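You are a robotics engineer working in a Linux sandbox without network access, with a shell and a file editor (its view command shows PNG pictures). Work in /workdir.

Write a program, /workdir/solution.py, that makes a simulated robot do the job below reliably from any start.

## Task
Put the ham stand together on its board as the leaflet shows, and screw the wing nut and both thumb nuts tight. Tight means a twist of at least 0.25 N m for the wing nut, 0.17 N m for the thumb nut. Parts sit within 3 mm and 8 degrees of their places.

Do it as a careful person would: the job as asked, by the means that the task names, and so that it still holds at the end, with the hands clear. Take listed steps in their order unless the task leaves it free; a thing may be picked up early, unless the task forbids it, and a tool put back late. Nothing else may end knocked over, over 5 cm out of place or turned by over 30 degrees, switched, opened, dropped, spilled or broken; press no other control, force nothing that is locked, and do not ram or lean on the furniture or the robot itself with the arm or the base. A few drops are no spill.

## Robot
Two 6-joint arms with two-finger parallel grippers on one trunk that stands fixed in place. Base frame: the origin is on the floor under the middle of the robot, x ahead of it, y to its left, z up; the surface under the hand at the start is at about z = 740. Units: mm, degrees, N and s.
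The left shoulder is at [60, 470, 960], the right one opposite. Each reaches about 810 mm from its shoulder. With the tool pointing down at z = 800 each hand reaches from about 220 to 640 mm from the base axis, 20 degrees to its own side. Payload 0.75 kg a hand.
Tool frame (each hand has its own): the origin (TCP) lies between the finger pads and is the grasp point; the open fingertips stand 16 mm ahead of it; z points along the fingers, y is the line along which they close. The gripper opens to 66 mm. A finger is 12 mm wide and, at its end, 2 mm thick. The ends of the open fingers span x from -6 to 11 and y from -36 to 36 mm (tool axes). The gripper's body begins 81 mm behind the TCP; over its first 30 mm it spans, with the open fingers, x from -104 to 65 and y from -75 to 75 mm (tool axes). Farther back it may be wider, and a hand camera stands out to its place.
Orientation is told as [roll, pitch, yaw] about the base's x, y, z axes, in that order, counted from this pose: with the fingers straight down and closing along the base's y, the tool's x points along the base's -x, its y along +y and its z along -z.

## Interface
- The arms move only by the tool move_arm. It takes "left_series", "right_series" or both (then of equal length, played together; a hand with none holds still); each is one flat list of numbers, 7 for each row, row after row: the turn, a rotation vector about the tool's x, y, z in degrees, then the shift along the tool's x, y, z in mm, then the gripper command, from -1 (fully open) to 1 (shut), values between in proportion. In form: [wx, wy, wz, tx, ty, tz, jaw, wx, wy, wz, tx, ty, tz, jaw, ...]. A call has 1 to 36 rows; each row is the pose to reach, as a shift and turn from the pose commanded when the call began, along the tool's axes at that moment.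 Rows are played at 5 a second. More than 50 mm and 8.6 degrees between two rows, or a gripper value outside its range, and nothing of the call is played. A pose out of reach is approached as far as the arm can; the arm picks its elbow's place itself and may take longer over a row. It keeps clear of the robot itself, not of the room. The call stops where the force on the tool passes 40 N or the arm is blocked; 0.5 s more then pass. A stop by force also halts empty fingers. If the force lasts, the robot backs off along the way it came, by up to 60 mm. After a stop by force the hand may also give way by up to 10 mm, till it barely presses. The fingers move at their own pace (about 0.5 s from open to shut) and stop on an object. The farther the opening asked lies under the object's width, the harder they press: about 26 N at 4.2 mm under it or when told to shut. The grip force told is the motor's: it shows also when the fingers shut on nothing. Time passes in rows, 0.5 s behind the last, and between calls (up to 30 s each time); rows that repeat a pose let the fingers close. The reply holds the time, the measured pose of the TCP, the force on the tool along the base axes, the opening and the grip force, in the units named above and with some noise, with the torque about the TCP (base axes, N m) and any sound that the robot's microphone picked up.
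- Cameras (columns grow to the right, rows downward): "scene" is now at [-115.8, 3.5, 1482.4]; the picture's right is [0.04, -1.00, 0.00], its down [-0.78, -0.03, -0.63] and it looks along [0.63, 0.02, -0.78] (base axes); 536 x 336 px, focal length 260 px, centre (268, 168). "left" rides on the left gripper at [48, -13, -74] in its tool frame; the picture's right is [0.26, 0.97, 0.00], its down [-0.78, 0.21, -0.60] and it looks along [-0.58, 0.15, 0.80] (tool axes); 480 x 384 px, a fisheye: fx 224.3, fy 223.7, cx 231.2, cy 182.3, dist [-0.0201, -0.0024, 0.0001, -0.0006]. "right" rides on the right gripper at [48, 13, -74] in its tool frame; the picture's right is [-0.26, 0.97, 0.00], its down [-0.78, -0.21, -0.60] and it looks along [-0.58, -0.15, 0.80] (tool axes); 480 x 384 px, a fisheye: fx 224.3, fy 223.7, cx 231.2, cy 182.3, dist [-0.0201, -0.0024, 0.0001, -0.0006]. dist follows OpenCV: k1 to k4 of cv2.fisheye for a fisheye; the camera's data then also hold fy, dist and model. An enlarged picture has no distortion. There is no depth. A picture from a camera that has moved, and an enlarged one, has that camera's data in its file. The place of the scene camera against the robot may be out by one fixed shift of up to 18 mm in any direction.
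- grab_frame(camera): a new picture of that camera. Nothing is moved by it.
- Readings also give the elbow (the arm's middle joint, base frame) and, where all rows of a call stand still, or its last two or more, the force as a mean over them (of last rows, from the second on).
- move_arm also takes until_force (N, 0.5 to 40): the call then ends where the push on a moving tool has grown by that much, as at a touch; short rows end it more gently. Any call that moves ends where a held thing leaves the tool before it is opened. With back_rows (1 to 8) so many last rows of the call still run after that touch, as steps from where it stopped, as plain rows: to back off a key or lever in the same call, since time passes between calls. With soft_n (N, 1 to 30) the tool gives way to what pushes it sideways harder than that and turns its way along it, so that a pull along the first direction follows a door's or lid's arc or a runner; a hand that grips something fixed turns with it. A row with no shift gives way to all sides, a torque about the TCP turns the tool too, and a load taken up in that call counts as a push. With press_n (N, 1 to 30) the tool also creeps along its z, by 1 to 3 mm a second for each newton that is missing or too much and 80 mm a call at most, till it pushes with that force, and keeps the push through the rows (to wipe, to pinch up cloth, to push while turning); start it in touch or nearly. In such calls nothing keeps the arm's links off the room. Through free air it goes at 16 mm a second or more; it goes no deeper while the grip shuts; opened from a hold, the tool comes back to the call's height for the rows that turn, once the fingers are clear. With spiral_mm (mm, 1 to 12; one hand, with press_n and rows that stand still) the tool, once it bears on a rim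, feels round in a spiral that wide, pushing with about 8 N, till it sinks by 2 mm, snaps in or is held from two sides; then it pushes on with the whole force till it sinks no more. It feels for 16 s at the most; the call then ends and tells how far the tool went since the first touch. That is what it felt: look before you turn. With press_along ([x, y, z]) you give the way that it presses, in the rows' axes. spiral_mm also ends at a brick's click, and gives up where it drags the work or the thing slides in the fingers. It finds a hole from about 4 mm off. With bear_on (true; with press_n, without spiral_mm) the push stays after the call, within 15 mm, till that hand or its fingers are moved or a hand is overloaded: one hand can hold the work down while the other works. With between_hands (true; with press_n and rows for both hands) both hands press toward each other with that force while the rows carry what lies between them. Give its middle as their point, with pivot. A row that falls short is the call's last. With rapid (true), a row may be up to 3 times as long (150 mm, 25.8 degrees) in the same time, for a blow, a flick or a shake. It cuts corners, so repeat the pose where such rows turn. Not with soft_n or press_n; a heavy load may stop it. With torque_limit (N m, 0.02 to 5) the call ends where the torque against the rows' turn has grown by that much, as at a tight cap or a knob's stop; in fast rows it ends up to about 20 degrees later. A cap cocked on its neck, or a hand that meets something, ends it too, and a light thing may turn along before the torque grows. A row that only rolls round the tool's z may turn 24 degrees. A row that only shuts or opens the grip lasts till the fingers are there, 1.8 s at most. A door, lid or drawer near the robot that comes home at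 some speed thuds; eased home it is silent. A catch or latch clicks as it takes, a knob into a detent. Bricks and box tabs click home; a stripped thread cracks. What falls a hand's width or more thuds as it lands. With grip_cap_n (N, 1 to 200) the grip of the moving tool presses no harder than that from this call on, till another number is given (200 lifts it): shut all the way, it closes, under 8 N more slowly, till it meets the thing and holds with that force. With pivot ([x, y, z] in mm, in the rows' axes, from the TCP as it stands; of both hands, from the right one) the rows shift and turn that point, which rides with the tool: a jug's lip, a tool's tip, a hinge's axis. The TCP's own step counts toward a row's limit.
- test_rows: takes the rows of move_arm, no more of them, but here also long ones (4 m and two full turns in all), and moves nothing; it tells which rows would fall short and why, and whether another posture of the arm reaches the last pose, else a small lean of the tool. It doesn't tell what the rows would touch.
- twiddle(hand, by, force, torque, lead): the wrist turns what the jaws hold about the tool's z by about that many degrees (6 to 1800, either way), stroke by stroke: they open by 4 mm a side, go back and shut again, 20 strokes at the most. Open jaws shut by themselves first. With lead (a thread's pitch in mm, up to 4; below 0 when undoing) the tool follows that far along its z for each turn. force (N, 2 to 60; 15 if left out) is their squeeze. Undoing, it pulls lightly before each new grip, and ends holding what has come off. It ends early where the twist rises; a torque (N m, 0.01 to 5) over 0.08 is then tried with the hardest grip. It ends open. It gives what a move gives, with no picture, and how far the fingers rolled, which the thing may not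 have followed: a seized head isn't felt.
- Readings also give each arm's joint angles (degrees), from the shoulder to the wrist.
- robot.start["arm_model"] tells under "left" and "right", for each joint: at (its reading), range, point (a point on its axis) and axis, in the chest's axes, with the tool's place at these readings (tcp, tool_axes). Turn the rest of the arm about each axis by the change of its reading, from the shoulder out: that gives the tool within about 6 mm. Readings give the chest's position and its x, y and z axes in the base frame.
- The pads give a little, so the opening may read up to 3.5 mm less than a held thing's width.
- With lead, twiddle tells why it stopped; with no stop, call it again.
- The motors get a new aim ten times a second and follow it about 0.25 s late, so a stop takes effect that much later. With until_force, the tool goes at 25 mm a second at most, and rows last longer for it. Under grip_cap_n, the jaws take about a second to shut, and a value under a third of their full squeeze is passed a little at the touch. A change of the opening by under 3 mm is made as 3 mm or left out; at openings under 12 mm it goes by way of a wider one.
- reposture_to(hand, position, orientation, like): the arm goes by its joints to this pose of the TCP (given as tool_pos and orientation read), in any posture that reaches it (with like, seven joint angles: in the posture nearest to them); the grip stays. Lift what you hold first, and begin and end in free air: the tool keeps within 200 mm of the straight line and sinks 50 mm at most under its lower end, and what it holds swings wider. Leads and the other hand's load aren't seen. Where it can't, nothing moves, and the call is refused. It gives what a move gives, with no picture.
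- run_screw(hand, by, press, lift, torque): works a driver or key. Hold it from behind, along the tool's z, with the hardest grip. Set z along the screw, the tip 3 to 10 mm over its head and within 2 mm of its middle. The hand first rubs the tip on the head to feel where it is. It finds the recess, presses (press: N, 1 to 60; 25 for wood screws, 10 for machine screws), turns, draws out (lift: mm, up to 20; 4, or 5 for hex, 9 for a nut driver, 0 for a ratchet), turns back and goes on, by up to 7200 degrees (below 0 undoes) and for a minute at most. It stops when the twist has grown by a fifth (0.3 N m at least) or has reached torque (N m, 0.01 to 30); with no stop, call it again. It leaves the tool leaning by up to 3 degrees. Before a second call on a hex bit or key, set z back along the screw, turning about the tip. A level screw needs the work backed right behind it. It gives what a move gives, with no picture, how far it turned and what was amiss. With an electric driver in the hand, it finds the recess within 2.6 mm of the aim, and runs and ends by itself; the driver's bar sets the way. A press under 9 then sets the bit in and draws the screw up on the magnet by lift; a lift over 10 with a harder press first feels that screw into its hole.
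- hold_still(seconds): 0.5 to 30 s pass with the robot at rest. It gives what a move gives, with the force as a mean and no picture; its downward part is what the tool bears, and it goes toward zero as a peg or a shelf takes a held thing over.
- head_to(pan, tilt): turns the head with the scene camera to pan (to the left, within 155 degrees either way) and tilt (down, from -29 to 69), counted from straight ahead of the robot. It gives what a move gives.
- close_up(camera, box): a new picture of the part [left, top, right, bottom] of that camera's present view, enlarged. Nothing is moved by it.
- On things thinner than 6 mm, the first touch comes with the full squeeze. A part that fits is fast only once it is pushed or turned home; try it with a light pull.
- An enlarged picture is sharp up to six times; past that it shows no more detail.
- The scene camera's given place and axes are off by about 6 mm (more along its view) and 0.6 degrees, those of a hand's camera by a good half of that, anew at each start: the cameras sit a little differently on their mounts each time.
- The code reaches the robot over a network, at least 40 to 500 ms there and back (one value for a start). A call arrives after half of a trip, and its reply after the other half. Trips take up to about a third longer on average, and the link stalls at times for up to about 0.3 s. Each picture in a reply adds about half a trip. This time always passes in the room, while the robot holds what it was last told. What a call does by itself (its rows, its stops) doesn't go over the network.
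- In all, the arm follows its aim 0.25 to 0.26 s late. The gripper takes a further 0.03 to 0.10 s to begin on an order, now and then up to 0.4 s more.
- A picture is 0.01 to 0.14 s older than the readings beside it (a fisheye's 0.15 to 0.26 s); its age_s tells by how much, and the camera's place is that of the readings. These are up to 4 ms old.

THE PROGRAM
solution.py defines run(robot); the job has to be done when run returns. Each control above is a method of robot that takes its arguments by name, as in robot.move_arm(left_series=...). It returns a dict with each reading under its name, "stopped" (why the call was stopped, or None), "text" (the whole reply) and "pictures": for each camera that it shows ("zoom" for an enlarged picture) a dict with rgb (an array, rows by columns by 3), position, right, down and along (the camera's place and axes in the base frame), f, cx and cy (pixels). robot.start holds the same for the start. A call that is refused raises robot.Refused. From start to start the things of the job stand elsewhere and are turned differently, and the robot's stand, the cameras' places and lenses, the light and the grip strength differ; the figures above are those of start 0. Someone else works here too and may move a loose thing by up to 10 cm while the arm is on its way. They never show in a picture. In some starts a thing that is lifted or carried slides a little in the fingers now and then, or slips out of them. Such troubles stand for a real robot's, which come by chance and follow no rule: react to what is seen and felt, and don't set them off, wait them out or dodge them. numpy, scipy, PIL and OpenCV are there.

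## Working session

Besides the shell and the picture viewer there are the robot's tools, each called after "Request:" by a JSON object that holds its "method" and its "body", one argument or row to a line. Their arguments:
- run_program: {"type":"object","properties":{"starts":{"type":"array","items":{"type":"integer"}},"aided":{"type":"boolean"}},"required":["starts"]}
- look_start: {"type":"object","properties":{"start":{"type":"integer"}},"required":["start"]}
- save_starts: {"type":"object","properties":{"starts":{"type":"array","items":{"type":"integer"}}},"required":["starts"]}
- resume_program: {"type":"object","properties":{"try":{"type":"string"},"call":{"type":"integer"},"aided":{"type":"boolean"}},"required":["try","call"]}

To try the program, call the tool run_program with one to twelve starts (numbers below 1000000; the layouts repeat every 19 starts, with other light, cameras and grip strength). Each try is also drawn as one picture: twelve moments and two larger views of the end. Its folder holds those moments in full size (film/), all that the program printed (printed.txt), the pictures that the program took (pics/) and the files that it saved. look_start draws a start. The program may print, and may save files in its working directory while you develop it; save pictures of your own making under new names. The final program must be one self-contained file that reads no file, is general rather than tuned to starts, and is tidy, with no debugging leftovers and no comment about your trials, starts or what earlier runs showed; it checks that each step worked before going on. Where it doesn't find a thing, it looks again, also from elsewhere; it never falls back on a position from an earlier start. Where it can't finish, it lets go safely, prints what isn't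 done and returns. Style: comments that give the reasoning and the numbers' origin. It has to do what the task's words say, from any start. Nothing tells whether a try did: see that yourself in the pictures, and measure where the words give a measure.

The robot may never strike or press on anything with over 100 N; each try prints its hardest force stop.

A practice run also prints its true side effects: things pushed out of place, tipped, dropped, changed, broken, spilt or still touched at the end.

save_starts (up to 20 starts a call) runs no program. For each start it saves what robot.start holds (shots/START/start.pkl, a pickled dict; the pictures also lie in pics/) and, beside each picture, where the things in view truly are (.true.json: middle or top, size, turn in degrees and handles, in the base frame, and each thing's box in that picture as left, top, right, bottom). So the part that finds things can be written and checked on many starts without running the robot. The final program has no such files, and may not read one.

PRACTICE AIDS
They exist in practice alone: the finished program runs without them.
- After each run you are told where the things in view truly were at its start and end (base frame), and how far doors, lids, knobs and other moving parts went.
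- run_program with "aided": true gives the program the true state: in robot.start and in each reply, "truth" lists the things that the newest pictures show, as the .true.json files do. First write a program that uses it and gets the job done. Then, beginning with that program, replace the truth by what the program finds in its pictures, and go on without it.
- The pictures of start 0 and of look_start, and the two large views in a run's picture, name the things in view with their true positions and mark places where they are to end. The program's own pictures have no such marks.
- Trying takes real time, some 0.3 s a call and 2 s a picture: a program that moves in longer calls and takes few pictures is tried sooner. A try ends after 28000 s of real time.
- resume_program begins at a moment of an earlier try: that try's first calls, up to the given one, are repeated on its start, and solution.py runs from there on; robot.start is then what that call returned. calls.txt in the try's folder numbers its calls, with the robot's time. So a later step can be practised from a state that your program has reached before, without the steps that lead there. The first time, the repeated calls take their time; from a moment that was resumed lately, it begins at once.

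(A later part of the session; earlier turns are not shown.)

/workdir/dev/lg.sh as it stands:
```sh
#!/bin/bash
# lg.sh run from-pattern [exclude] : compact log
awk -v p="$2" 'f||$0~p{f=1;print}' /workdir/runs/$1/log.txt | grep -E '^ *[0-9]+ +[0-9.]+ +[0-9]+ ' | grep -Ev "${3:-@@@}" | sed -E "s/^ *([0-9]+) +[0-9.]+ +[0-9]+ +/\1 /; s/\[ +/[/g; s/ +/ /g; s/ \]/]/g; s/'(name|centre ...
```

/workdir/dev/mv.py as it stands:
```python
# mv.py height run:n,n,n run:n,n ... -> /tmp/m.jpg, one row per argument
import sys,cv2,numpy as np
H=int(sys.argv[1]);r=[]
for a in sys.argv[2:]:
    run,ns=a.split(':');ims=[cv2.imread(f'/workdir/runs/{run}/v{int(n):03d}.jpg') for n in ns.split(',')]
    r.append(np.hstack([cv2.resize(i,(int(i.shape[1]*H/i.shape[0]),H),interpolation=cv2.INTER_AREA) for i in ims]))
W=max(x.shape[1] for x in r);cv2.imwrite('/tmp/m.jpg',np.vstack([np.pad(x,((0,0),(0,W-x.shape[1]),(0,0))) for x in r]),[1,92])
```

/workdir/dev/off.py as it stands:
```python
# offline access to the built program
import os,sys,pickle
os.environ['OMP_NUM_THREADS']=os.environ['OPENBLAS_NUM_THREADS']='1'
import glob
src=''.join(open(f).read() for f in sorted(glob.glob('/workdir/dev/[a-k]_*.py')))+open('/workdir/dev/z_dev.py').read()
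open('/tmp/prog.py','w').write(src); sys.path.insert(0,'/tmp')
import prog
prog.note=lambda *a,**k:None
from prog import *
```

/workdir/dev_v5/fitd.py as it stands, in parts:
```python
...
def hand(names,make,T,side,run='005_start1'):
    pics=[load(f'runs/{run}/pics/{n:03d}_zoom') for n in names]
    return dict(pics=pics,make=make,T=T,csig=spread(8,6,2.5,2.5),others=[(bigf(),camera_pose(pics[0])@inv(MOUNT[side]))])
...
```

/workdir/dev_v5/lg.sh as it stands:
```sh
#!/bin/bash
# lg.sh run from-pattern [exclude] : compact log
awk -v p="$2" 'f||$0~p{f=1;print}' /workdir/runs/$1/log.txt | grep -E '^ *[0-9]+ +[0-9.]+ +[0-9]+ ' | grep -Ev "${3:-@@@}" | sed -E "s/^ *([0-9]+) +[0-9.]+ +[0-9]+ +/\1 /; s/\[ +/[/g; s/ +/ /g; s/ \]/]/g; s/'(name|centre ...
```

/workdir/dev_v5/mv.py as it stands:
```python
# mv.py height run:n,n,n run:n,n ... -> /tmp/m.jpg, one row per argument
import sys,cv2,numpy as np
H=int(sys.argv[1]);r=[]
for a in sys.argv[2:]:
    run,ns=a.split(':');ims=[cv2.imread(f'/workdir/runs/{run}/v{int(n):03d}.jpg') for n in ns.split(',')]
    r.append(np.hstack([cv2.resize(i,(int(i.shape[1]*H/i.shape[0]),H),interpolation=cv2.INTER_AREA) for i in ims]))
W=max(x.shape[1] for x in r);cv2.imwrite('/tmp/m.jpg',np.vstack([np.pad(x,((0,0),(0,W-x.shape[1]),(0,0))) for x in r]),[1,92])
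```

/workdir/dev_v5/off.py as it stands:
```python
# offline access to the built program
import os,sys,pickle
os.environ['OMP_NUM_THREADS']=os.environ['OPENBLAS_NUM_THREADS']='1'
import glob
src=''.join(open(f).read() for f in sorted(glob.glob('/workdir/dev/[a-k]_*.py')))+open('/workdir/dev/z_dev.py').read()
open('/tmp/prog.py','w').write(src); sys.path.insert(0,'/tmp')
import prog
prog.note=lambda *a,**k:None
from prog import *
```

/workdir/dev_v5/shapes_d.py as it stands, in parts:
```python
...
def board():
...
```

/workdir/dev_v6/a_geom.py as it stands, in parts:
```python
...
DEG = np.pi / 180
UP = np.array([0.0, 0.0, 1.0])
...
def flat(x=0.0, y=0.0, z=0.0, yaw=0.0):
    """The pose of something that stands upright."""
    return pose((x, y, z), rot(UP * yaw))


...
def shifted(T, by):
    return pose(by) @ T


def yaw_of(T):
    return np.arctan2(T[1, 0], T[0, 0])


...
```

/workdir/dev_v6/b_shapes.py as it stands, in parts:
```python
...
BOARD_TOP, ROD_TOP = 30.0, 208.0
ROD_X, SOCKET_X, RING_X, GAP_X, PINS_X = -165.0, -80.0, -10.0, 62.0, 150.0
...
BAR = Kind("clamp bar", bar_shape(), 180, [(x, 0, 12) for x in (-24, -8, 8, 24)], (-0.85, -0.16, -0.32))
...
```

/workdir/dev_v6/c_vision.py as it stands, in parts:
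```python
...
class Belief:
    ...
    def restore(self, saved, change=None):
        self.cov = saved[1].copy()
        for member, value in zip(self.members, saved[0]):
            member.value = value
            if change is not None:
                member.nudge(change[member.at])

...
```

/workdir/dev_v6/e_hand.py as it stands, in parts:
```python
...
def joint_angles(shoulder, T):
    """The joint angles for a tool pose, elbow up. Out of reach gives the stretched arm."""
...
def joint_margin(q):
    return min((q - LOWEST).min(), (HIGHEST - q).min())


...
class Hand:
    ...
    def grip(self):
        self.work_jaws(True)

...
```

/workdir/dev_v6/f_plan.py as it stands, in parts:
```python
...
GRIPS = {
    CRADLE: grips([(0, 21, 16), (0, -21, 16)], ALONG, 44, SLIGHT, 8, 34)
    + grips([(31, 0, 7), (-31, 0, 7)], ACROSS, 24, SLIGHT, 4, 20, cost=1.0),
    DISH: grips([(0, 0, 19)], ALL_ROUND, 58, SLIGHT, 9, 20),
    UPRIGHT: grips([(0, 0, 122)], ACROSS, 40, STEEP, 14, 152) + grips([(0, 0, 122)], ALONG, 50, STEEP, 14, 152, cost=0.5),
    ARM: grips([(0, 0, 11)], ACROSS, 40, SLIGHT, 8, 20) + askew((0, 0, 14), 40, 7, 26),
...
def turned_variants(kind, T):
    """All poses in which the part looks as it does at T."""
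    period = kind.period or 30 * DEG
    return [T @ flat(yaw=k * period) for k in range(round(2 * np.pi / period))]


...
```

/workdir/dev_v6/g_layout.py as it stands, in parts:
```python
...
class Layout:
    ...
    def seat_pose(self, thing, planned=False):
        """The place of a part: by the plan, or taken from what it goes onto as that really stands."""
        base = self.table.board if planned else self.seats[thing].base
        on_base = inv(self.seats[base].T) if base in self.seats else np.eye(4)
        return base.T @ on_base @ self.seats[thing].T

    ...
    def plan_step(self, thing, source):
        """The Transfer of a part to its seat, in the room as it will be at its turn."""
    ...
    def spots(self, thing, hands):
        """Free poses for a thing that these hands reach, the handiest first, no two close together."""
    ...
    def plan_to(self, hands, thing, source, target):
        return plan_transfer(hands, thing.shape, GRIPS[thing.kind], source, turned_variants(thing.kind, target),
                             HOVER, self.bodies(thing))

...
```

Request:
{"method": "run_program", "body": {
  "starts": [70,71,72,73,74,75,68,78,57,58,66,81],
  "aided": true
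}}

```text
start 70: the program ran to its end; ended at 1012 s after 565 calls; force stops 0; side effects: none; picture: runs/032_start70/film.png
truly, at the start (base frame, mm): ham stand board middle [463.0, -48.0, 844.0], turned -90.0 degrees; hip cradle middle [466.0, -448.0, 765.0], turned 13.0 degrees; drip dish middle [463.0, 235.0, 756.0], turned -90.0 degrees; dark upright middle [468.0, 380.0, 822.0], turned -90.0 degrees; stand arm middle [375.0, 300.0, 756.0], turned 89.0 degrees; hoof yoke middle [449.0, -357.0, 800.0], turned -91.0 degrees; clamp bar middle [364.0, -427.0, 752.0], turned -63.0 degrees; thumb nut middle [275.0, -298.0, 746.0], turned 142.0 degrees; thumb nut middle [359.0, -520.0, 752.0], turned -91.0 degrees; yoke tray middle [423.0, -431.0, 753.0], turned -91.0 degrees; upright tray middle [418.0, 310.0, 746.0], turned -90.0 degrees; ham stand leaflet middle [738.0, -121.0, 873.0], turned -86.0 degrees
truly, at the end (base frame, mm): ham stand board middle [296.0, -41.0, 844.0], turned -90.0 degrees; hip cradle middle [297.0, -191.0, 789.0], turned -90.0 degrees; drip dish middle [296.0, -32.0, 780.0], turned 120.0 degrees; dark upright middle [295.0, 124.0, 846.0], turned 90.0 degrees; stand arm middle [296.0, 108.0, 920.0], turned -90.0 degrees; hoof yoke middle [296.0, 39.0, 964.0], turned -91.0 degrees; clamp bar middle [362.0, -428.0, 752.0], turned -63.0 degrees; wing nut middle [295.0, 124.0, 940.0], turned -141.0 degrees; thumb nut middle [424.0, 223.0, 752.0], turned 52.0 degrees; thumb nut middle [349.0, 269.0, 752.0], turned 67.0 degrees; bundle of envelopes middle [260.0, 800.0, 807.0], turned 80.0 degrees; yoke tray middle [421.0, -432.0, 753.0], turned -90.0 degrees; snake plant middle [490.0, 830.0, 1050.0],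 turned 0.0 degrees
truly, parts that move: right hall console drawer slides from 0 (shut) to 125 (open) mm: 0 at the start, 0 to 0 on the way, 0 at the end
Trouble: the thumb nut is out of sight
Trouble: no hand can take the clamp bar to its place
Trouble: no hand can take the clamp bar to its place
Trouble: no hand can take the clamp bar to its place
Not done: the clamp bar isn't on the stand; the thumb nut isn't on the stand; the thumb nut isn't on the stand
end 565 calls 1009.90 s 1690 real

start 71: the program ran to its end; ended at 1220 s after 719 calls; force stops 0; side effects: none; picture: runs/032_start71/film.png
truly, at the start (base frame, mm): ham stand board middle [433.0, -58.0, 844.0], turned 78.0 degrees; hip cradle middle [556.0, -454.0, 759.0], turned -80.0 degrees; drip dish middle [463.0, 235.0, 756.0], turned -90.0 degrees; dark upright middle [447.0, 394.0, 822.0], turned -146.0 degrees; stand arm middle [368.0, 320.0, 756.0], turned -90.0 degrees; hoof yoke middle [427.0, -351.0, 800.0], turned -91.0 degrees; clamp bar middle [334.0, -375.0, 752.0], turned -91.0 degrees; wing nut middle [468.0, 305.0, 756.0], turned -90.0 degrees; thumb nut middle [391.0, -485.0, 752.0], turned 35.0 degrees; thumb nut middle [339.0, -515.0, 752.0], turned -91.0 degrees; yoke tray middle [402.0, -426.0, 753.0], turned -91.0 degrees; upright tray middle [418.0, 310.0, 746.0], turned -90.0 degrees; ham stand leaflet middle [738.0, -60.0, 873.0], turned -90.0 degrees
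truly, at the end (base frame, mm): ham stand board middle [421.0, -46.0, 844.0], turned 56.0 degrees; hip cradle middle [505.0, 80.0, 789.0], turned 56.0 degrees; drip dish middle [416.0, -56.0, 780.0], turned 175.0 degrees; dark upright middle [329.0, -182.0, 846.0], turned -124.0 degrees; stand arm middle [338.0, -170.0, 920.0], turned 56.0 degrees; hoof yoke middle [427.0, -352.0, 800.0], turned -90.0 degrees; clamp bar middle [334.0, -376.0, 752.0], turned -90.0 degrees; wing nut middle [329.0, -183.0, 940.0], turned 136.0 degrees; thumb nut middle [391.0, -485.0, 752.0], turned 35.0 degrees; thumb nut middle [338.0, -516.0, 752.0], turned -90.0 degrees; bundle of envelopes middle [260.0, 800.0, 807.0], turned 80.0 degrees; yoke tray middle [401.0, -426.0, 753.0], turned -90.0 degrees; snake plant middle [490.0, 830.0, 1050.0], turned 0.0 degrees
truly, parts that move: right hall console drawer slides from 0 (shut) to 125 (open) mm: 0 at the start, 0 to 0 on the way, 0 at the end
Trouble: the cradle is out of sight
Trouble: the yoke doesn't go on
Trouble: the yoke doesn't go on
Trouble: the yoke doesn't go on
Not done: the yoke isn't on the stand; the clamp bar isn't on the stand; the thumb nut isn't on the stand; the thumb nut isn't on the stand; the dish doesn't show in its place
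end 719 calls 1217.50 s 2010 real

start 72: the program ran to its end; ended at 1752 s after 817 calls; force stops 0; side effects: none; picture: runs/032_start72/film.png
truly, at the start (base frame, mm): ham stand board middle [504.0, 35.0, 844.0], turned -95.0 degrees; hip cradle middle [515.0, -353.0, 765.0], turned -57.0 degrees; drip dish middle [504.0, 337.0, 756.0], turned -88.0 degrees; dark upright middle [504.0, 482.0, 822.0], turned -88.0 degrees; stand arm middle [406.0, 419.0, 756.0], turned -88.0 degrees; hoof yoke middle [493.0, -255.0, 800.0], turned -90.0 degrees; clamp bar middle [326.0, -335.0, 746.0], turned -77.0 degrees; wing nut middle [493.0, 409.0, 756.0], turned -34.0 degrees; thumb nut middle [388.0, -228.0, 752.0], turned -148.0 degrees; upright tray middle [456.0, 411.0, 746.0], turned -88.0 degrees
truly, at the end (base frame, mm): ham stand board middle [360.0, 48.0, 844.0], turned -85.0 degrees; hip cradle middle [373.0, -100.0, 789.0], turned 95.0 degrees; drip dish middle [360.0, 57.0, 780.0], turned 65.0 degrees; dark upright middle [347.0, 212.0, 846.0], turned 95.0 degrees; stand arm middle [348.0, 198.0, 920.0], turned -85.0 degrees; hoof yoke middle [355.0, 128.0, 964.0], turned -87.0 degrees; clamp bar middle [354.0, 128.0, 998.0], turned -176.0 degrees; wing nut middle [347.0, 213.0, 940.0], turned 56.0 degrees; thumb nut middle [319.0, 126.0, 1010.0], turned -49.0 degrees; thumb nut middle [391.0, 130.0, 1010.0], turned -25.0 degrees; upright tray middle [456.0, 411.0, 746.0], turned -88.0 degrees
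truly, parts that move: right hall console drawer slides from 0 (shut) to 125 (open) mm: 0 at the start, 0 to 0 on the way, 0 at the end
Trouble: the clamp bar is out of sight
The ham stand is put together and its nuts are tight.
end 817 calls 1746.20 s 2853 real

start 73: the program ran to its end; ended at 1894 s after 968 calls; force stops 0; side effects: none; picture: runs/032_start73/film.png
truly, at the start (base frame, mm): ham stand board middle [511.0, -7.0, 844.0], turned -87.0 degrees; hip cradle middle [501.0, -427.0, 765.0], turned -89.0 degrees; drip dish middle [500.0, 352.0, 756.0], turned -21.0 degrees; dark upright middle [518.0, 430.0, 822.0], turned -90.0 degrees; stand arm middle [418.0, 370.0, 756.0], turned -90.0 degrees; hoof yoke middle [490.0, -302.0, 800.0], turned -89.0 degrees; clamp bar middle [316.0, -266.0, 746.0], turned -108.0 degrees; wing nut middle [583.0, 388.0, 750.0], turned -84.0 degrees; thumb nut middle [527.0, -344.0, 752.0], turned -115.0 degrees; thumb nut middle [405.0, -469.0, 752.0], turned -89.0 degrees; upright tray middle [468.0, 360.0, 746.0], turned -90.0 degrees
truly, at the end (base frame, mm): ham stand board middle [346.0, 14.0, 844.0], turned -90.0 degrees; hip cradle middle [347.0, -136.0, 789.0], turned 90.0 degrees; drip dish middle [347.0, 23.0, 780.0], turned -112.0 degrees; dark upright middle [346.0, 178.0, 846.0], turned 90.0 degrees; stand arm middle [346.0, 163.0, 920.0], turned -90.0 degrees; hoof yoke middle [346.0, 93.0, 964.0], turned -91.0 degrees; clamp bar middle [346.0, 93.0, 998.0], turned 179.0 degrees; wing nut middle [346.0, 179.0, 940.0], turned 51.0 degrees; thumb nut middle [310.0, 94.0, 1010.0], turned 176.0 degrees; thumb nut middle [382.0, 92.0, 1010.0], turned -178.0 degrees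; bundle of envelopes middle [310.0, 850.0, 807.0], turned 80.0 degrees
truly, parts that move: right hall console drawer slides from 0 (shut) to 125 (open) mm: 0 at the start, 0 to 0 on the way, 0 at the end
The ham stand is put together and its nuts are tight.
end 968 calls 1890.00 s 3050 real

start 74: the program ran to its end; ended at 1761 s after 964 calls; force stops 0; side effects: none; picture: runs/032_start74/film.png
truly, at the start (base frame, mm): ham stand board middle [472.0, -66.0, 844.0], turned -92.0 degrees; hip cradle middle [422.0, -443.0, 765.0], turned 2.0 degrees; drip dish middle [423.0, 229.0, 756.0], turned -93.0 degrees; dark upright middle [439.0, 357.0, 822.0], turned -173.0 degrees; stand arm middle [332.0, 318.0, 756.0], turned -93.0 degrees; hoof yoke middle [443.0, -355.0, 800.0], turned -90.0 degrees; clamp bar middle [275.0, -381.0, 746.0], turned -84.0 degrees; wing nut middle [431.0, 298.0, 756.0], turned -93.0 degrees; thumb nut middle [549.0, -376.0, 746.0], turned -22.0 degrees; thumb nut middle [450.0, -533.0, 752.0], turned -116.0 degrees; upright tray middle [382.0, 306.0, 746.0], turned -93.0 degrees
truly, at the end (base frame, mm): ham stand board middle [300.0, -34.0, 844.0], turned -91.0 degrees; hip cradle middle [298.0, -184.0, 789.0], turned -91.0 degrees; drip dish middle [301.0, -24.0, 780.0], turned 58.0 degrees; dark upright middle [303.0, 130.0, 846.0], turned -90.0 degrees; stand arm middle [304.0, 115.0, 920.0], turned -90.0 degrees; hoof yoke middle [304.0, 45.0, 964.0], turned -93.0 degrees; clamp bar middle [303.0, 45.0, 998.0], turned 178.0 degrees; wing nut middle [303.0, 131.0, 940.0], turned -140.0 degrees; thumb nut middle [268.0, 47.0, 1010.0], turned 149.0 degrees; thumb nut middle [340.0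, 43.0, 1010.0], turned 91.0 degrees; bundle of envelopes middle [260.0, 800.0, 807.0], turned 80.0 degrees; yoke tray middle [416.0, -428.0, 753.0], turned -89.0 degrees; snake plant middle [490.0, 830.0, 1050.0], turned 0.0 degrees; trinket dish middle [50.0, 820.0, 812.0], turned 0.0 degrees; right hall console drawer middle [346.0, 770.0, 712.0], slid to 0.0 (shut 0.0, open 125.0)
truly, parts that move: right hall console drawer slides from 0 (shut) to 125 (open) mm: 0 at the start, 0 to 0 on the way, 0 at the end
Trouble: the wing nut is out of sight
Trouble: the grip on the thumb nut failed
The ham stand is put together and its nuts are tight.
end 964 calls 1756.80 s 2942 real

start 75: the program ran to its end; ended at 424 s after 273 calls; force stops 0; side effects: none; picture: runs/032_start75/film.png
truly, at the start (base frame, mm): ham stand board middle [413.0, 86.0, 844.0], turned -95.0 degrees; hip cradle middle [398.0, -319.0, 765.0], turned 80.0 degrees; drip dish middle [390.0, 375.0, 756.0], turned -157.0 degrees; dark upright middle [394.0, 537.0, 822.0], turned 86.0 degrees; stand arm middle [318.0, 470.0, 756.0], turned -90.0 degrees; hoof yoke middle [387.0, -226.0, 800.0], turned -95.0 degrees; clamp bar middle [292.0, -242.0, 752.0], turned -95.0 degrees; wing nut middle [454.0, 415.0, 756.0], turned 103.0 degrees; thumb nut middle [270.0, -324.0, 752.0], turned 161.0 degrees; thumb nut middle [285.0, -382.0, 752.0], turned -95.0 degrees; upright tray middle [368.0, 460.0, 746.0], turned -90.0 degrees; yoke tray middle [355.0, -298.0, 753.0], turned -95.0 degrees
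truly, at the end (base frame, mm): ham stand board middle [310.0, 67.0, 844.0], turned -91.0 degrees; hip cradle middle [307.0, -82.0, 789.0], turned -91.0 degrees; drip dish middle [310.0, 77.0, 780.0], turned -67.0 degrees; dark upright middle [313.0, 232.0, 846.0], turned -91.0 degrees; stand arm middle [312.0, 217.0, 920.0], turned -91.0 degrees; hoof yoke middle [387.0, -226.0, 800.0], turned -95.0 degrees; clamp bar middle [292.0, -242.0, 752.0], turned -95.0 degrees; wing nut middle [450.0, 416.0, 756.0], turned 107.0 degrees; thumb nut middle [270.0, -324.0, 752.0], turned 161.0 degrees; thumb nut middle [285.0, -382.0, 752.0], turned -95.0 degrees; upright tray middle [363.0, 459.0, 746.0], turned -90.0 degrees
truly, parts that move: right hall console drawer slides from 0 (shut) to 125 (open) mm: 0 at the start, 0 to 0 on the way, 0 at the end
Trouble: something is in the way
Trouble: something is in the way
Trouble: the grip on the wing nut failed
Not done: the wing nut isn't on the stand; the yoke isn't on the stand; the clamp bar isn't on the stand; the thumb nut isn't on the stand; the thumb nut isn't on the stand
end 273 calls 422.30 s 681 real

start 68: the program ran to its end; ended at 1991 s after 904 calls; force stops 0; side effects: none; picture: runs/032_start68/film.png
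truly, at the start (base frame, mm): ham stand board middle [459.0, -3.0, 844.0], turned -93.0 degrees; hip cradle middle [471.0, -415.0, 765.0], turned -127.0 degrees; drip dish middle [463.0, 285.0, 756.0], turned -90.0 degrees; dark upright middle [468.0, 430.0, 822.0], turned -90.0 degrees; stand arm middle [368.0, 370.0, 756.0], turned -90.0 degrees; hoof yoke middle [443.0, -305.0, 800.0], turned -90.0 degrees; clamp bar middle [362.0, -353.0, 752.0], turned -72.0 degrees; wing nut middle [410.0, 424.0, 756.0], turned 92.0 degrees; thumb nut middle [274.0, -258.0, 746.0], turned -158.0 degrees; thumb nut middle [356.0, -470.0, 752.0], turned -90.0 degrees; upright tray middle [418.0, 360.0, 746.0], turned -90.0 degrees; ham stand leaflet middle [714.0, -15.0, 873.0], turned -90.0 degrees; yoke tray middle [418.0, -380.0, 753.0], turned -90.0 degrees
truly, at the end (base frame, mm): ham stand board middle [318.0, 11.0, 844.0], turned -89.0 degrees; hip cradle middle [322.0, -138.0, 789.0], turned 91.0 degrees; drip dish middle [319.0, 20.0, 780.0], turned -149.0 degrees; dark upright middle [315.0, 176.0, 846.0], turned 91.0 degrees; stand arm middle [316.0, 160.0, 920.0], turned -89.0 degrees; hoof yoke middle [317.0, 90.0, 964.0], turned 90.0 degrees; clamp bar middle [317.0, 90.0, 998.0], turned 180.0 degrees; wing nut middle [314.0, 176.0, 940.0], turned 46.0 degrees; thumb nut middle [281.0, 90.0, 1010.0], turned 24.0 degrees; thumb nut middle [353.0, 90.0, 1010.0], turned 134.0 degrees; bundle of envelopes middle [260.0, 850.0, 807.0], turned 80.0 degrees; yoke tray middle [416.0, -381.0, 753.0], turned -90.0 degrees; upright tray middle [418.0, 363.0, 746.0], turned -90.0 degrees
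truly, parts that move: right hall console drawer slides from 0 (shut) to 125 (open) mm: 0 at the start, 0 to 0 on the way, 0 at the end
The ham stand is put together and its nuts are tight.
end 904 calls 1985.60 s 3105 real

start 78: the program ran to its end; ended at 2071 s after 932 calls; force stops 0; side effects: none; picture: runs/032_start78/film.png
truly, at the start (base frame, mm): ham stand board middle [517.0, -24.0, 844.0], turned -89.0 degrees; hip cradle middle [516.0, -437.0, 765.0], turned -32.0 degrees; drip dish middle [499.0, 278.0, 756.0], turned -173.0 degrees; dark upright middle [518.0, 430.0, 822.0], turned -90.0 degrees; stand arm middle [418.0, 370.0, 756.0], turned -90.0 degrees; hoof yoke middle [493.0, -305.0, 800.0], turned -90.0 degrees; clamp bar middle [323.0, -433.0, 746.0], turned -90.0 degrees; wing nut middle [582.0, 337.0, 753.0], turned 174.0 degrees; thumb nut middle [590.0, -276.0, 746.0], turned -178.0 degrees; thumb nut middle [396.0, -473.0, 752.0], turned -117.0 degrees; yoke tray middle [468.0, -380.0, 753.0], turned -90.0 degrees; upright tray middle [468.0, 360.0, 746.0], turned -90.0 degrees
truly, at the end (base frame, mm): ham stand board middle [345.0, 15.0, 844.0], turned -88.0 degrees; hip cradle middle [352.0, -134.0, 789.0], turned 92.0 degrees; drip dish middle [346.0, 25.0, 780.0], turned 70.0 degrees; dark upright middle [338.0, 180.0, 846.0], turned 92.0 degrees; stand arm middle [339.0, 165.0, 920.0], turned -87.0 degrees; hoof yoke middle [342.0, 95.0, 964.0], turned -90.0 degrees; clamp bar middle [341.0, 95.0, 998.0], turned -178.0 degrees; wing nut middle [338.0, 180.0, 940.0], turned -132.0 degrees; thumb nut middle [378.0, 95.0, 1010.0], turned -135.0 degrees; thumb nut middle [306.0, 95.0, 1010.0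], turned 7.0 degrees; bundle of envelopes middle [310.0, 850.0, 807.0], turned 80.0 degrees
truly, parts that move: right hall console drawer slides from 0 (shut) to 125 (open) mm: 0 at the start, 0 to 0 on the way, 0 at the end
Trouble: no hand can take the wing nut to its place
Trouble: the wing nut isn't in the hand as it should be
Trouble: the clamp bar is out of sight
The ham stand is put together and its nuts are tight.
end 932 calls 2064.90 s 3275 real

start 57: the program ran to its end; ended at 1692 s after 854 calls; force stops 0; side effects: none; picture: runs/032_start57/film.png
truly, at the start (base frame, mm): ham stand board middle [524.0, -22.0, 844.0], turned -89.0 degrees; hip cradle middle [501.0, -389.0, 765.0], turned -91.0 degrees; drip dish middle [522.0, 312.0, 756.0], turned 92.0 degrees; dark upright middle [481.0, 446.0, 822.0], turned 76.0 degrees; stand arm middle [414.0, 368.0, 756.0], turned -86.0 degrees; hoof yoke middle [493.0, -315.0, 800.0], turned -90.0 degrees; clamp bar middle [318.0, -270.0, 746.0], turned -117.0 degrees; wing nut middle [489.0, 383.0, 756.0], turned 114.0 degrees; thumb nut middle [338.0, -369.0, 746.0], turned 136.0 degrees; thumb nut middle [486.0, -464.0, 752.0], turned -86.0 degrees; upright tray middle [465.0, 362.0, 746.0], turned -86.0 degrees; yoke tray middle [468.0, -390.0, 753.0], turned -90.0 degrees
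truly, at the end (base frame, mm): ham stand board middle [346.0, 6.0, 844.0], turned -88.0 degrees; hip cradle middle [351.0, -144.0, 789.0], turned -88.0 degrees; drip dish middle [346.0, 15.0, 780.0], turned -27.0 degrees; dark upright middle [340.0, 170.0, 846.0], turned -88.0 degrees; stand arm middle [341.0, 156.0, 920.0], turned -88.0 degrees; hoof yoke middle [343.0, 86.0, 964.0], turned -88.0 degrees; clamp bar middle [343.0, 86.0, 998.0], turned 3.0 degrees; wing nut middle [340.0, 171.0, 940.0], turned -131.0 degrees; thumb nut middle [307.0, 85.0, 1010.0], turned -5.0 degrees; thumb nut middle [379.0, 87.0, 1010.0], turned 164.0 degrees; bundle of envelopes middle [310.0, 850.0, 807.0], turned 80.0 degrees; trinket dish middle [100.0, 870.0, 812.0], turned 0.0 degrees
truly, parts that move: right hall console drawer slides from 0 (shut) to 125 (open) mm: 0 at the start, 0 to 0 on the way, 0 at the end
The ham stand is put together and its nuts are tight.
end 854 calls 1687.00 s 2779 real

start 58: the program ran to its end; ended at 1882 s after 835 calls; force stops 0; side effects: none; picture: runs/032_start58/film.png
truly, at the start (base frame, mm): ham stand board middle [407.0, 99.0, 844.0], turned -88.0 degrees; hip cradle middle [392.0, -288.0, 765.0], turned 81.0 degrees; drip dish middle [413.0, 385.0, 756.0], turned -90.0 degrees; dark upright middle [418.0, 530.0, 822.0], turned -90.0 degrees; stand arm middle [318.0, 470.0, 756.0], turned -90.0 degrees; hoof yoke middle [393.0, -205.0, 800.0], turned -90.0 degrees; clamp bar middle [300.0, -230.0, 752.0], turned -90.0 degrees; wing nut middle [418.0, 455.0, 756.0], turned -90.0 degrees; thumb nut middle [481.0, -160.0, 746.0], turned 158.0 degrees; thumb nut middle [255.0, -372.0, 746.0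], turned -147.0 degrees; upright tray middle [368.0, 460.0, 746.0], turned -90.0 degrees; yoke tray middle [368.0, -280.0, 753.0], turned -90.0 degrees; ham stand leaflet middle [686.0, 52.0, 873.0], turned -81.0 degrees; yellow t-shirt middle [641.0, 568.0, 777.0], its own corners (two of the hem, then the upper outer ends) [[638.0, 572.0, 769.0], [647.0, 563.0, 746.0], [663.0, 637.0, 746.0], [652.0, 488.0, 766.0]], the middle of its top edge [703.0, 572.0, 750.0], 21% lying open; white wash basket middle [648.0, 575.0, 780.0], turned 0.0 degrees
truly, at the end (base frame, mm): ham stand board middle [313.0, 78.0, 844.0], turned -88.0 degrees; hip cradle middle [317.0, -72.0, 789.0], turned 92.0 degrees; drip dish middle [314.0, 87.0, 780.0], turned -147.0 degrees; dark upright middle [308.0, 243.0, 846.0], turned 92.0 degrees; stand arm middle [309.0, 228.0, 920.0], turned -88.0 degrees; hoof yoke middle [312.0, 158.0, 964.0], turned -90.0 degrees; clamp bar middle [311.0, 159.0, 998.0], turned 180.0 degrees; wing nut middle [308.0, 243.0, 940.0], turned -128.0 degrees; thumb nut middle [276.0, 159.0, 1010.0], turned 162.0 degrees; thumb nut middle [348.0, 158.0, 1010.0], turned 135.0 degrees; upright tray middle [368.0, 460.0, 746.0], turned -90.0 degrees
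truly, parts that move: right hall console drawer slides from 0 (shut) to 125 (open) mm: 0 at the start, 0 to 0 on the way, 0 at the end
The ham stand is put together and its nuts are tight.
end 835 calls 1875.60 s 2960 real

start 66: the program ran to its end; ended at 1695 s after 818 calls; force stops 0; side effects: none; picture: runs/032_start66/film.png
truly, at the start (base frame, mm): ham stand board middle [515.0, -20.0, 844.0], turned -93.0 degrees; hip cradle middle [502.0, -431.0, 765.0], turned -89.0 degrees; drip dish middle [513.0, 285.0, 756.0], turned -90.0 degrees; dark upright middle [518.0, 430.0, 822.0], turned -90.0 degrees; stand arm middle [418.0, 370.0, 756.0], turned -90.0 degrees; hoof yoke middle [490.0, -306.0, 800.0], turned -89.0 degrees; clamp bar middle [397.0, -333.0, 752.0], turned -89.0 degrees; wing nut middle [518.0, 355.0, 756.0], turned -90.0 degrees; thumb nut middle [320.0, -351.0, 746.0], turned 177.0 degrees; thumb nut middle [406.0, -472.0, 752.0], turned -89.0 degrees; upright tray middle [468.0, 360.0, 746.0], turned -90.0 degrees; yoke tray middle [466.0, -381.0, 753.0], turned -89.0 degrees
truly, at the end (base frame, mm): ham stand board middle [349.0, 10.0, 844.0], turned -88.0 degrees; hip cradle middle [354.0, -140.0, 789.0], turned 92.0 degrees; drip dish middle [349.0, 18.0, 780.0], turned 122.0 degrees; dark upright middle [343.0, 174.0, 846.0], turned 92.0 degrees; stand arm middle [344.0, 160.0, 920.0], turned -87.0 degrees; hoof yoke middle [347.0, 90.0, 964.0], turned -90.0 degrees; clamp bar middle [347.0, 90.0, 998.0], turned 0.0 degrees; wing nut middle [343.0, 175.0, 940.0], turned -131.0 degrees; thumb nut middle [383.0, 90.0, 1010.0], turned 92.0 degrees; thumb nut middle [311.0, 90.0, 1010.0],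 turned 110.0 degrees; bundle of envelopes middle [310.0, 850.0, 807.0], turned 80.0 degrees
truly, parts that move: right hall console drawer slides from 0 (shut) to 125 (open) mm: 0 at the start, 0 to 0 on the way, 0 at the end
Trouble: the thumb nut is out of sight
The ham stand is put together and its nuts are tight.
end 818 calls 1688.90 s 2770 real

start 81: the program ran to its end; ended at 1751 s after 872 calls; force stops 0; side effects: none; picture: runs/032_start81/film.png
truly, at the start (base frame, mm): ham stand board middle [508.0, 93.0, 844.0], turned -83.0 degrees; hip cradle middle [597.0, -285.0, 759.0], turned -73.0 degrees; drip dish middle [495.0, 385.0, 756.0], turned -90.0 degrees; dark upright middle [472.0, 543.0, 822.0], turned -58.0 degrees; stand arm middle [401.0, 471.0, 756.0], turned -90.0 degrees; hoof yoke middle [493.0, -205.0, 800.0], turned -90.0 degrees; clamp bar middle [325.0, -156.0, 746.0], turned 24.0 degrees; wing nut middle [382.0, 366.0, 756.0], turned -10.0 degrees; thumb nut middle [341.0, -286.0, 746.0], turned 72.0 degrees; thumb nut middle [512.0, -380.0, 752.0], turned -103.0 degrees; upright tray middle [451.0, 461.0, 746.0], turned -90.0 degrees; yoke tray middle [468.0, -280.0, 753.0], turned -90.0 degrees
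truly, at the end (base frame, mm): ham stand board middle [369.0, 75.0, 844.0], turned -86.0 degrees; hip cradle middle [379.0, -74.0, 789.0], turned -86.0 degrees; drip dish middle [368.0, 85.0, 780.0], turned 94.0 degrees; dark upright middle [356.0, 240.0, 846.0], turned 94.0 degrees; stand arm middle [358.0, 224.0, 920.0], turned -86.0 degrees; hoof yoke middle [363.0, 154.0, 964.0], turned -87.0 degrees; clamp bar middle [362.0, 154.0, 998.0], turned 4.0 degrees; wing nut middle [356.0, 240.0, 940.0], turned 58.0 degrees; thumb nut middle [327.0, 152.0, 1010.0], turned 169.0 degrees; thumb nut middle [399.0, 156.0, 1010.0], turned 82.0 degrees; upright tray middle [451.0, 460.0, 746.0], turned -90.0 degrees
truly, parts that move: right hall console drawer slides from 0 (shut) to 125 (open) mm: 0 at the start, 0 to 0 on the way, 0 at the end
The ham stand is put together and its nuts are tight.
end 872 calls 1746.70 s 2891 real
```

```bash
cd /workdir
W=150 dev/lg.sh 032_start75 'fetch wing' | head -70
```

```text
205 fetch wing nut left lean 0 w 17 cost 4.90 [459. 411. 746.] to [314. 229. 929.]
205 travel left [458. 415. 820.] via 2 18
208 v126 left 0.80 wing nut:320:0.80 moved [1.27 2.74]
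209 arrive left [-0.1 -0.6 0.6] 0.19 2.20
210 v127 left 0.86 wing nut:355:0.86 moved [0.19 0.29]
211 TROUBLE something is in the way ['fetch', 'take', 'close_in', 'arrive']
211 checkpoint t211 211
214 travel left [250. 560. 1100.] via 0 18
223 v128 scene 0.82 board:272:0.82 moved [0.26 0.04]
224 v129 scene 1.00 tray:52:1.00 moved [0.29 0.15]
225 v130 scene 1.00 tray:65:1.00 moved [0.34 0.09]
226 v131 scene 0.80 yoke:178:0.80 moved [0.63 0.68]
227 v132 scene 0.88 clamp bar:101:0.88 moved [0.3 0.92]
228 v133 scene 0.77 wing nut:59:0.77 moved [0.5 0.34]
229 v134 scene 0.93 thumb nut:55:0.93 moved [0.15 0.01]
230 v135 scene 0.90 thumb nut:51:0.90 moved [0.31 0.05]
231 v136 scene 0.94 board:84:0.92 dish:48:1.00 upright:124:0.94 arm:263:0.93 moved [0.28 0.09]
231 v137 scene 0.94 arm:264:0.94 moved [0.16 0.13]
231 fetch wing nut left lean 0 w 17 cost 5.00 [458. 412. 747.] to [315. 229. 929.]
231 travel left [459. 409. 821.] via 0 18
233 v138 left 0.85 wing nut:334:0.85 moved [0.38 0.45]
234 arrive left [0.4 -0.5 0.6] 0.40 3.70
235 v139 left 0.85 wing nut:367:0.85 moved [0.39 0.29]
236 TROUBLE something is in the way ['fetch', 'take', 'close_in', 'arrive']
236 checkpoint t236 236
239 travel left [250. 560. 1100.] via 0 18
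248 v140 scene 0.82 board:275:0.82 moved [0.11 0.11]
249 v141 scene 1.00 tray:52:1.00 moved [0.12 0.1]
250 v142 scene 1.00 tray:65:1.00 moved [0.18 0.08]
251 v143 scene 0.80 yoke:178:0.80 moved [0.16 0.2]
252 v144 scene 0.89 clamp bar:103:0.89 moved [0.29 0.08]
253 v145 scene 0.77 wing nut:57:0.77 moved [0.08 0.14]
254 v146 scene 0.93 thumb nut:55:0.93 moved [0.15 0.01]
255 v147 scene 0.90 thumb nut:51:0.90 moved [0.16 0.05]
256 v148 scene 0.95 board:83:0.92 dish:48:0.98 upright:125:0.96 arm:264:0.95 moved [0.14 0.08]
256 v149 scene 0.95 arm:264:0.95 moved [0.11 0.06]
256 fetch wing nut left lean 0 w 17 cost 7.60 [458. 412. 747.] to [315. 229. 929.]
256 travel left [457. 414. 821.] via 0 18
258 v150 left 0.80 wing nut:315:0.80 moved [0.8 0.16]
259 arrive left [0.4 -0.5 -0.1] 0.22 2.80
260 v151 left 0.85 wing nut:354:0.85 moved [0.21 0.08]
261 arrive left [0.1 0.2 0.3] 0.34 2.80
262 v152 left 0.86 wing nut:363:0.86 moved [0.29 0.12]
262 grasp wing nut miss [0.55 0.41 -0.13] 0.29
263 width 22.10 of 17 30.20
263 TROUBLE the grip on the wing nut failed ['fetch', 'take', 'close_in']
263 checkpoint t263 263
264 TRUTH board [310, 67, 844] -91.00
264 TRUTH hip cradle [149. -0.4 49.] 0.00 {0, [770, 808]}
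264 TRUTH drip dish [-10. -0.2 40.] 24.00 {0, [770, 790]}
264 TRUTH dark upright [-165. 0.1 106.] 0.00 {0, [770, 922]}
264 TRUTH stand arm [-150. -0.6 180.] 0.00 {0, [910, 930]}
268 travel left [250. 560. 1100.] via 0 18
270 v153 scene 0.87 board:182:0.93 cradle:272:0.81 dish:96:0.91 moved [0.26 0.01]
270 v154 scene 0.81 cradle:272:0.81 moved [0.05 0.01]
270 report cradle 0.81 [-0.24 -0.27 -0.03] 0.46
271 v155 scene 0.91 board:263:0.92 cradle:161:0.87 dish:165:0.90 upright:86:0.95 arm:99:0.95 moved [0.2 0.01]
271 v156 scene 0.90 dish:165:0.90 moved [0.08 0.08]
271 report dish 0.90 [0.27 0.76 -0.09] 0.33
272 v157 scene 0.92 board:136:0.87 dish:58:0.94 upright:143:0.91 arm:264:0.95 moved [0.09 0.02]
272 v158 scene 0.89 upright:143:0.89 moved [0.09 0.03]
272 report upright 0.89 [-0.62 1.65 -0.03] 0.40
273 v159 scene 0.94 board:84:0.91 dish:48:0.98 upright:125:0.95 arm:264:0.94 moved [0.1 0.03]
273 v160 scene 0.95 arm:264:0.95 moved [0.07 0.03]
273 report arm 0.95 [-0.53 0.81 0.24] 0.60
273 end 273 calls 422.30 s 681 real
```

```bash
cd /workdir; grep -E "fetch|TROUBLE|checkpoint|dragged" runs/032_start70/log.txt | cut -c1-150 | tail -22
```

```text
 146  274.9   482   fetch upright left lean 0 w 40 cost 0.80 [476. 381. 746.] to [304. 122. 769.]
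 211  359.9   635   checkpoint s4 211
 211  359.9   636   fetch arm left lean 0 w 40 cost 2.50 [383. 299. 746.] to [305. 106. 909.]
 249  412.4   731   checkpoint s5 249
 249  412.4   731   fetch wing nut left lean 0 w 17 cost 4.00 [454. 291. 746.] to [305. 120. 929.]
 283  467.4   831   checkpoint s6a 283
 378  629.9  1112   checkpoint s6 378
 378  629.9  1121   fetch thumb nut right lean 0 w 24 cost 3.70 [ 372. -522.  746.] to [ 328. -104.  769.]
 381  650.3  1137   TROUBLE the thumb nut is out of sight ['fetch', 'take', 'close_in', 'behold']
 381  650.3  1137   checkpoint t381 381
 399  658.9  1174   fetch thumb nut right lean 0 w 24 cost 3.30 [ 435. -517.  746.] to [ 354. -104.  768.]
 417  707.5  1228   fetch thumb nut left lean 24 w 24 cost 6.90 [ 354. -105.  769.] to [355. 270. 746.]
 438  761.5  1315   fetch thumb nut right lean 0 w 24 cost 3.10 [ 326. -632.  741.] to [ 354. -104.  768.]
 457  813.8  1383   fetch thumb nut left lean 24 w 24 cost 7.00 [ 352. -106.  768.] to [430. 225. 746.]
 479  873.1  1460   fetch yoke right lean 15 w 11 cost 1.20 [ 460. -357.  748.] to [305.  37. 910.]
 510  952.0  1604   checkpoint s7 510
 512  959.5  1610   TROUBLE no hand can take the clamp bar to its place []
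 512  959.5  1610   checkpoint t512 512
 536  983.5  1646   TROUBLE no hand can take the clamp bar to its place []
 536  983.5  1646   checkpoint t536 536
 558 1006.0  1678   TROUBLE no hand can take the clamp bar to its place []
 558 1006.0  1678   checkpoint t558 558
```

```bash
cd /workdir; python3 dev/mv.py 620 032_start75:127,152
```

```text
(no output)
```

View /tmp/m.jpg

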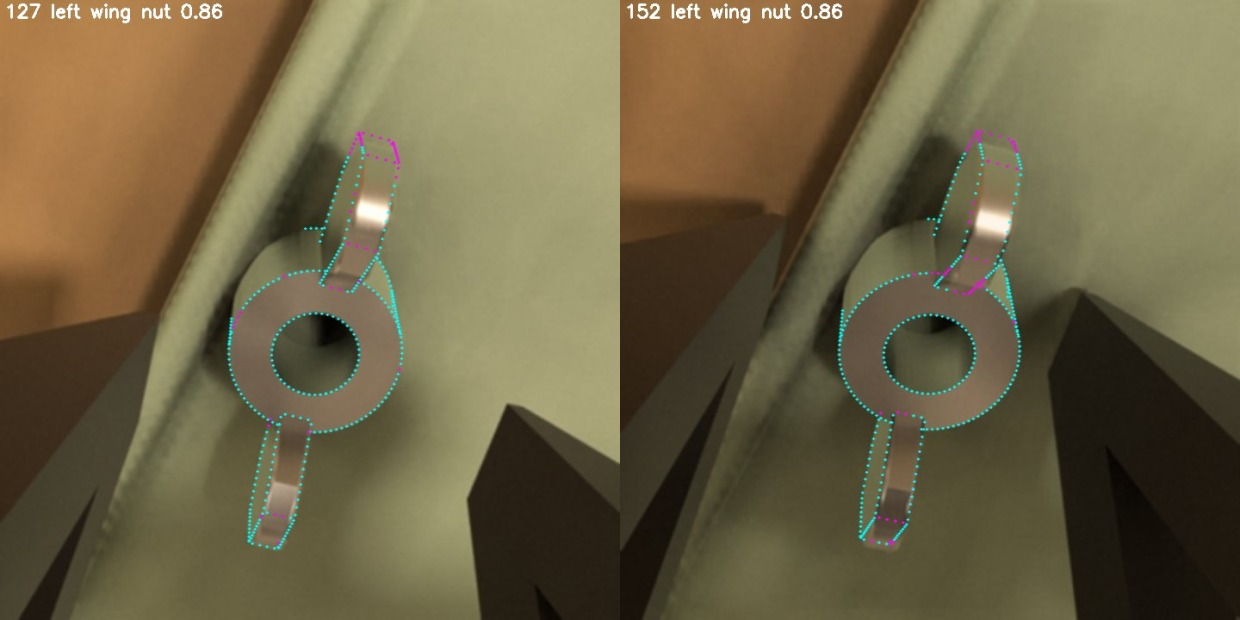

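```bash
cd /workdir/dev; cat > t26.py <<'EOF'
from off import *
for ck in ('s6','s7'):
    job=restore(f'/workdir/runs/032_start70/ck_{ck}.pkl',None);tb,L=job.table,job.layout
    bar=tb.bar; print(ck,bar.T[:3,3],yaw_of(bar.T)/DEG,tb.board.T[:3,3],yaw_of(tb.board.T)/DEG)
    s=L.plan_step(bar,bar.T); print('step',s and (s.hand.side,s.grip.lean,s.grip.width,s.cost,joint_angles(s.hand.shoulder,s.target@s.grip.pose)/DEG))
    p=L.plan_to(job.hands,bar,bar.T,bar.T); print('self',p and (p.hand.side,p.grip.lean,p.cost))
    for y in (-48,-22,0,22):
        T=tb.board.T@flat(GAP_X,y,BOARD_TOP,90*DEG)
        a=L.plan_to(job.hands[1:],bar,bar.T,T); b=L.plan_to(job.hands[:1],bar,T,T); print(y,T[:3,3],a and a.cost,b and b.cost)
    for T in L.spots(bar,job.hands):
        a=L.plan_to(job.hands[1:],bar,bar.T,T); b=L.plan_to(job.hands[:1],bar,T,T); print(T[:3,3],round(yaw_of(T)/DEG),a and a.cost,b and b.cost)
    T=L.seat_pose(bar,planned=True)
    for g in GRIPS[BAR]:
        if g.opening>30:
          for U in turned_variants(BAR,T)[:1]:
            q=joint_angles(job.hands[1].shoulder,shifted(U@g.pose,UP*36)); 
            if joint_margin(q)>-3*DEG: print(g.lean,round(g.cost,1),(q/DEG).round(),round(joint_margin(q)/DEG,1))
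EOF
python3 t26.py
```

```text
s6 [ 375.81 -428.87  745.62] 117.42612804808111 [304.81 -42.56 738.8 ] -89.20014990187158
step None
self ('right', 0, np.float64(7.593827504346909))
-48 [ 257.72 -105.28  768.75] 5.302581258470652 None
-22 [ 283.71 -104.92  768.71] 5.294518788753522 None
0 [ 305.71 -104.61  768.69] 5.306716652133379 None
22 [ 327.71 -104.3   768.66] 5.2945827970400305 None
-24 2.0 [ 72.  41. -57. -23.  97.  67.] 5.4
24 1.0 [  73.   40.  -54.  -23.   96. -112.] 8.2
36 1.4 [  77.   35.  -40.  -35.   87. -105.] 21.5
-24 3.5 [ 74.  39. -52. -23.  96.  69.] 9.7
24 2.5 [  75.   38.  -50.  -23.   95. -109.] 12.0
36 2.9 [  79.   34.  -38.  -35.   87. -102.] 23.5
-24 3.5 [ 70.  44. -63. -23.  99.  64.] -0.8
24 2.5 [  71.   43.  -59.  -23.   97. -114.] 3.1
36 2.9 [  75.   36.  -43.  -34.   86. -107.] 19.0
s7 [ 375.69 -427.07  745.57] 117.3422837008203 [305.76 -41.67 738.08] -89.58607693538032
step None
self ('right', 0, np.float64(5.01352841867349))
-48 [ 258.28 -104.07  768.07] 4.012431715633981 None
-22 [ 284.27 -103.88  768.01] 4.0043692466876974 None
0 [ 306.27 -103.72  767.96] 4.016632528026213 None
22 [ 328.27 -103.56  767.92] 4.0044332532229685 None
-24 2.0 [ 72.  42. -58. -23.  98.  67.] 3.9
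24 1.0 [  73.   41.  -55.  -23.   96. -112.] 6.9
36 1.4 [  77.   35.  -41.  -35.   87. -105.] 20.5
-24 3.5 [ 74.  39. -54. -23.  96.  69.] 8.4
24 2.5 [  75.   38.  -51.  -23.   95. -109.] 10.8
36 2.9 [  79.   34.  -39.  -35.   87. -103.] 22.6
-24 3.5 [ 70.  45. -65. -23. 100.  64.] -2.8
24 2.5 [  71.   43.  -60.  -23.   98. -114.] 1.5
36 2.9 [  75.   37.  -44.  -34.   87. -107.] 18.0
```

```bash
cd /workdir; W=150 dev/lg.sh 032_start71 'fetch yoke' 'arrive' | head -64
```

```text
460 fetch yoke right lean 0 w 11 cost 0.40 [422. -355. 748.] to [372. -115. 912.]
460 travel right [387. -351. 905.] via 1 18
462 v224 right 0.83 yoke:442:0.83 moved [1.43 0.38]
464 v225 right 0.82 yoke:377:0.82 moved [0.33 0.14]
467 v226 right 0.85 yoke:152:0.85 moved [0.69 0.28]
467 grasp yoke miss [0.21 0.18 0.58] 0.23
468 width 10.20 of 11 22.70
470 v227 right 0.74 yoke:59:0.74 moved [0.98 0.8]
470 in hand [-10. -33.6 53.9] 10.20
470 travel right [344. -93. 996.] via 1 18
472 v228 right 0.61 yoke:43:0.61 moved [0.34 0.65]
472 v229 right 0.72 yoke:27:0.72 moved [3.34 3.08]
472 v230 right 0.68 yoke:40:0.68 moved [8.58 8.4]
472 v231 right 0.85 yoke:27:0.85 moved [5.37 5.55]
472 in hand [-7.7 -32.3 46.6] 10.20
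472 v232 right 0.84 board:42:0.76 dish:15:0.77 upright:43:0.88 arm:79:0.92 wing nut:33:0.75 moved [0.63 0.34]
473 v233 scene 0.86 board:37:0.94 dish:42:0.78 arm:128:0.94 wing nut:85:0.84 yoke:53:0.70 moved [0.76 0.01]
473 line up yoke [-2.32 3.37 18.23] miss 7.42 doubt 1.06
476 v234 right 0.82 yoke:24:0.82 moved [0.31 0.91]
476 in hand [-7.7 -32.3 46.7] 10.50
476 v235 right 0.86 board:63:0.80 dish:25:0.78 upright:53:0.90 arm:76:0.95 wing nut:36:0.79 moved [0.61 0.23]
477 v236 scene 0.88 board:37:0.95 dish:46:0.90 arm:122:0.96 wing nut:93:0.84 yoke:34:0.59 moved [0.16 0.05]
477 line up yoke [0.62 -0.4 4.17] miss 1.12 doubt 0.94
479 v237 right 0.51 yoke:27:0.51 moved [0.55 0.21]
479 v238 right 0.76 yoke:29:0.76 moved [11.6 16.91]
479 in hand [-19.1 -34.3 48.6] 10.50
479 v239 right 0.87 board:51:0.78 dish:23:0.82 upright:52:0.89 arm:77:0.97 wing nut:36:0.79 moved [0.42 0.1]
480 v240 scene 0.89 board:37:0.96 dish:46:0.89 arm:123:0.96 wing nut:95:0.84 yoke:60:0.78 moved [0.07 0.02]
480 line up yoke [8.07 -6.96 2.2] miss 14.06 doubt 0.94
484 v241 right 0.61 yoke:29:0.61 moved [0.34 0.41]
484 v242 right 0.86 yoke:36:0.86 moved [3.19 3.35]
484 in hand [-19.3 -32.5 50.] 10.50
484 v243 right 0.82 board:28:0.73 upright:41:0.74 arm:73:0.93 wing nut:34:0.77 moved [2.64 0.4]
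485 v244 scene 0.82 board:37:0.95 dish:48:0.99 arm:133:0.89 wing nut:96:0.83 yoke:76:0.51 moved [0.08 0.02]
485 line up yoke [4.13 1.48 1.32] miss 5.17 doubt 0.81
487 v245 right 0.80 yoke:36:0.80 moved [0.29 0.16]
487 in hand [-20.9 -32.8 48.3] 10.50
487 v246 right 0.85 board:28:0.78 upright:42:0.82 arm:69:0.94 wing nut:33:0.78 moved [0.48 0.05]
488 v247 scene 0.78 board:37:0.96 dish:48:0.99 arm:126:0.91 wing nut:96:0.84 yoke:156:0.54 moved [0.02 0.02]
488 line up yoke [-0.87 -0.52 0.54] miss 1.45 doubt 0.60
493 v248 right 0.81 yoke:37:0.81 moved [0.52 0.33]
493 in hand [-20.5 -33.4 48.2] 10.50
493 v249 right 0.85 board:28:0.76 upright:42:0.79 arm:69:0.95 wing nut:33:0.80 moved [0.3 0.08]
494 v250 scene 0.79 board:38:0.95 dish:48:1.00 arm:124:0.93 wing nut:98:0.79 yoke:151:0.56 moved [0.01 0.02]
494 line up yoke [0.07 -0.46 1.54] miss 0.67 doubt 0.56
495 entered yoke [0.32 -0.44 18.64] of 18 5.50
496 v251 right 0.75 yoke:36:0.75 moved [0.46 0.18]
496 in hand [-20.6 -33.4 48.5] 10.50
496 v252 right 0.85 board:28:0.74 upright:42:0.78 arm:70:0.93 wing nut:33:0.84 moved [0.21 0.04]
497 v253 scene 0.80 board:37:0.95 dish:48:0.98 arm:126:0.93 wing nut:95:0.83 yoke:153:0.57 moved [0.02 0.]
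499 v254 right 0.82 yoke:37:0.82 moved [0.09 0.02]
499 in hand [-20.1 -33.5 48.6] 10.50
499 v255 right 0.83 board:28:0.78 upright:42:0.74 arm:67:0.91 wing nut:32:0.81 moved [0.64 0.06]
500 v256 scene 0.81 board:37:0.96 dish:46:0.98 arm:129:0.94 wing nut:86:0.88 yoke:143:0.57 moved [0.15 0.03]
500 line up yoke [-0.77 -0.16 11.66] miss 2.85 doubt 0.53
504 v257 right 0.82 yoke:35:0.82 moved [0.44 0.31]
504 in hand [-20.2 -33.5 48.5] 10.50
504 v258 right 0.81 board:28:0.74 upright:41:0.69 arm:68:0.91 wing nut:33:0.84 moved [0.26 0.05]
505 v259 scene 0.81 board:37:0.97 dish:46:1.00 arm:123:0.94 wing nut:94:0.83 yoke:149:0.59 moved [0.08 0.02]
505 line up yoke [0.5 -0.72 3.32] miss 0.96 doubt 0.52
506 entered yoke [0.55 -0.52 17.99] of 18 5.20
507 v260 right 0.84 yoke:35:0.84 moved [0.53 0.33]
507 in hand [-19.9 -33.6 49.1] 10.50
507 v261 right 0.86 board:28:0.82 upright:41:0.75 arm:71:0.93 wing nut:33:0.85 moved [0.3 0.07]
```

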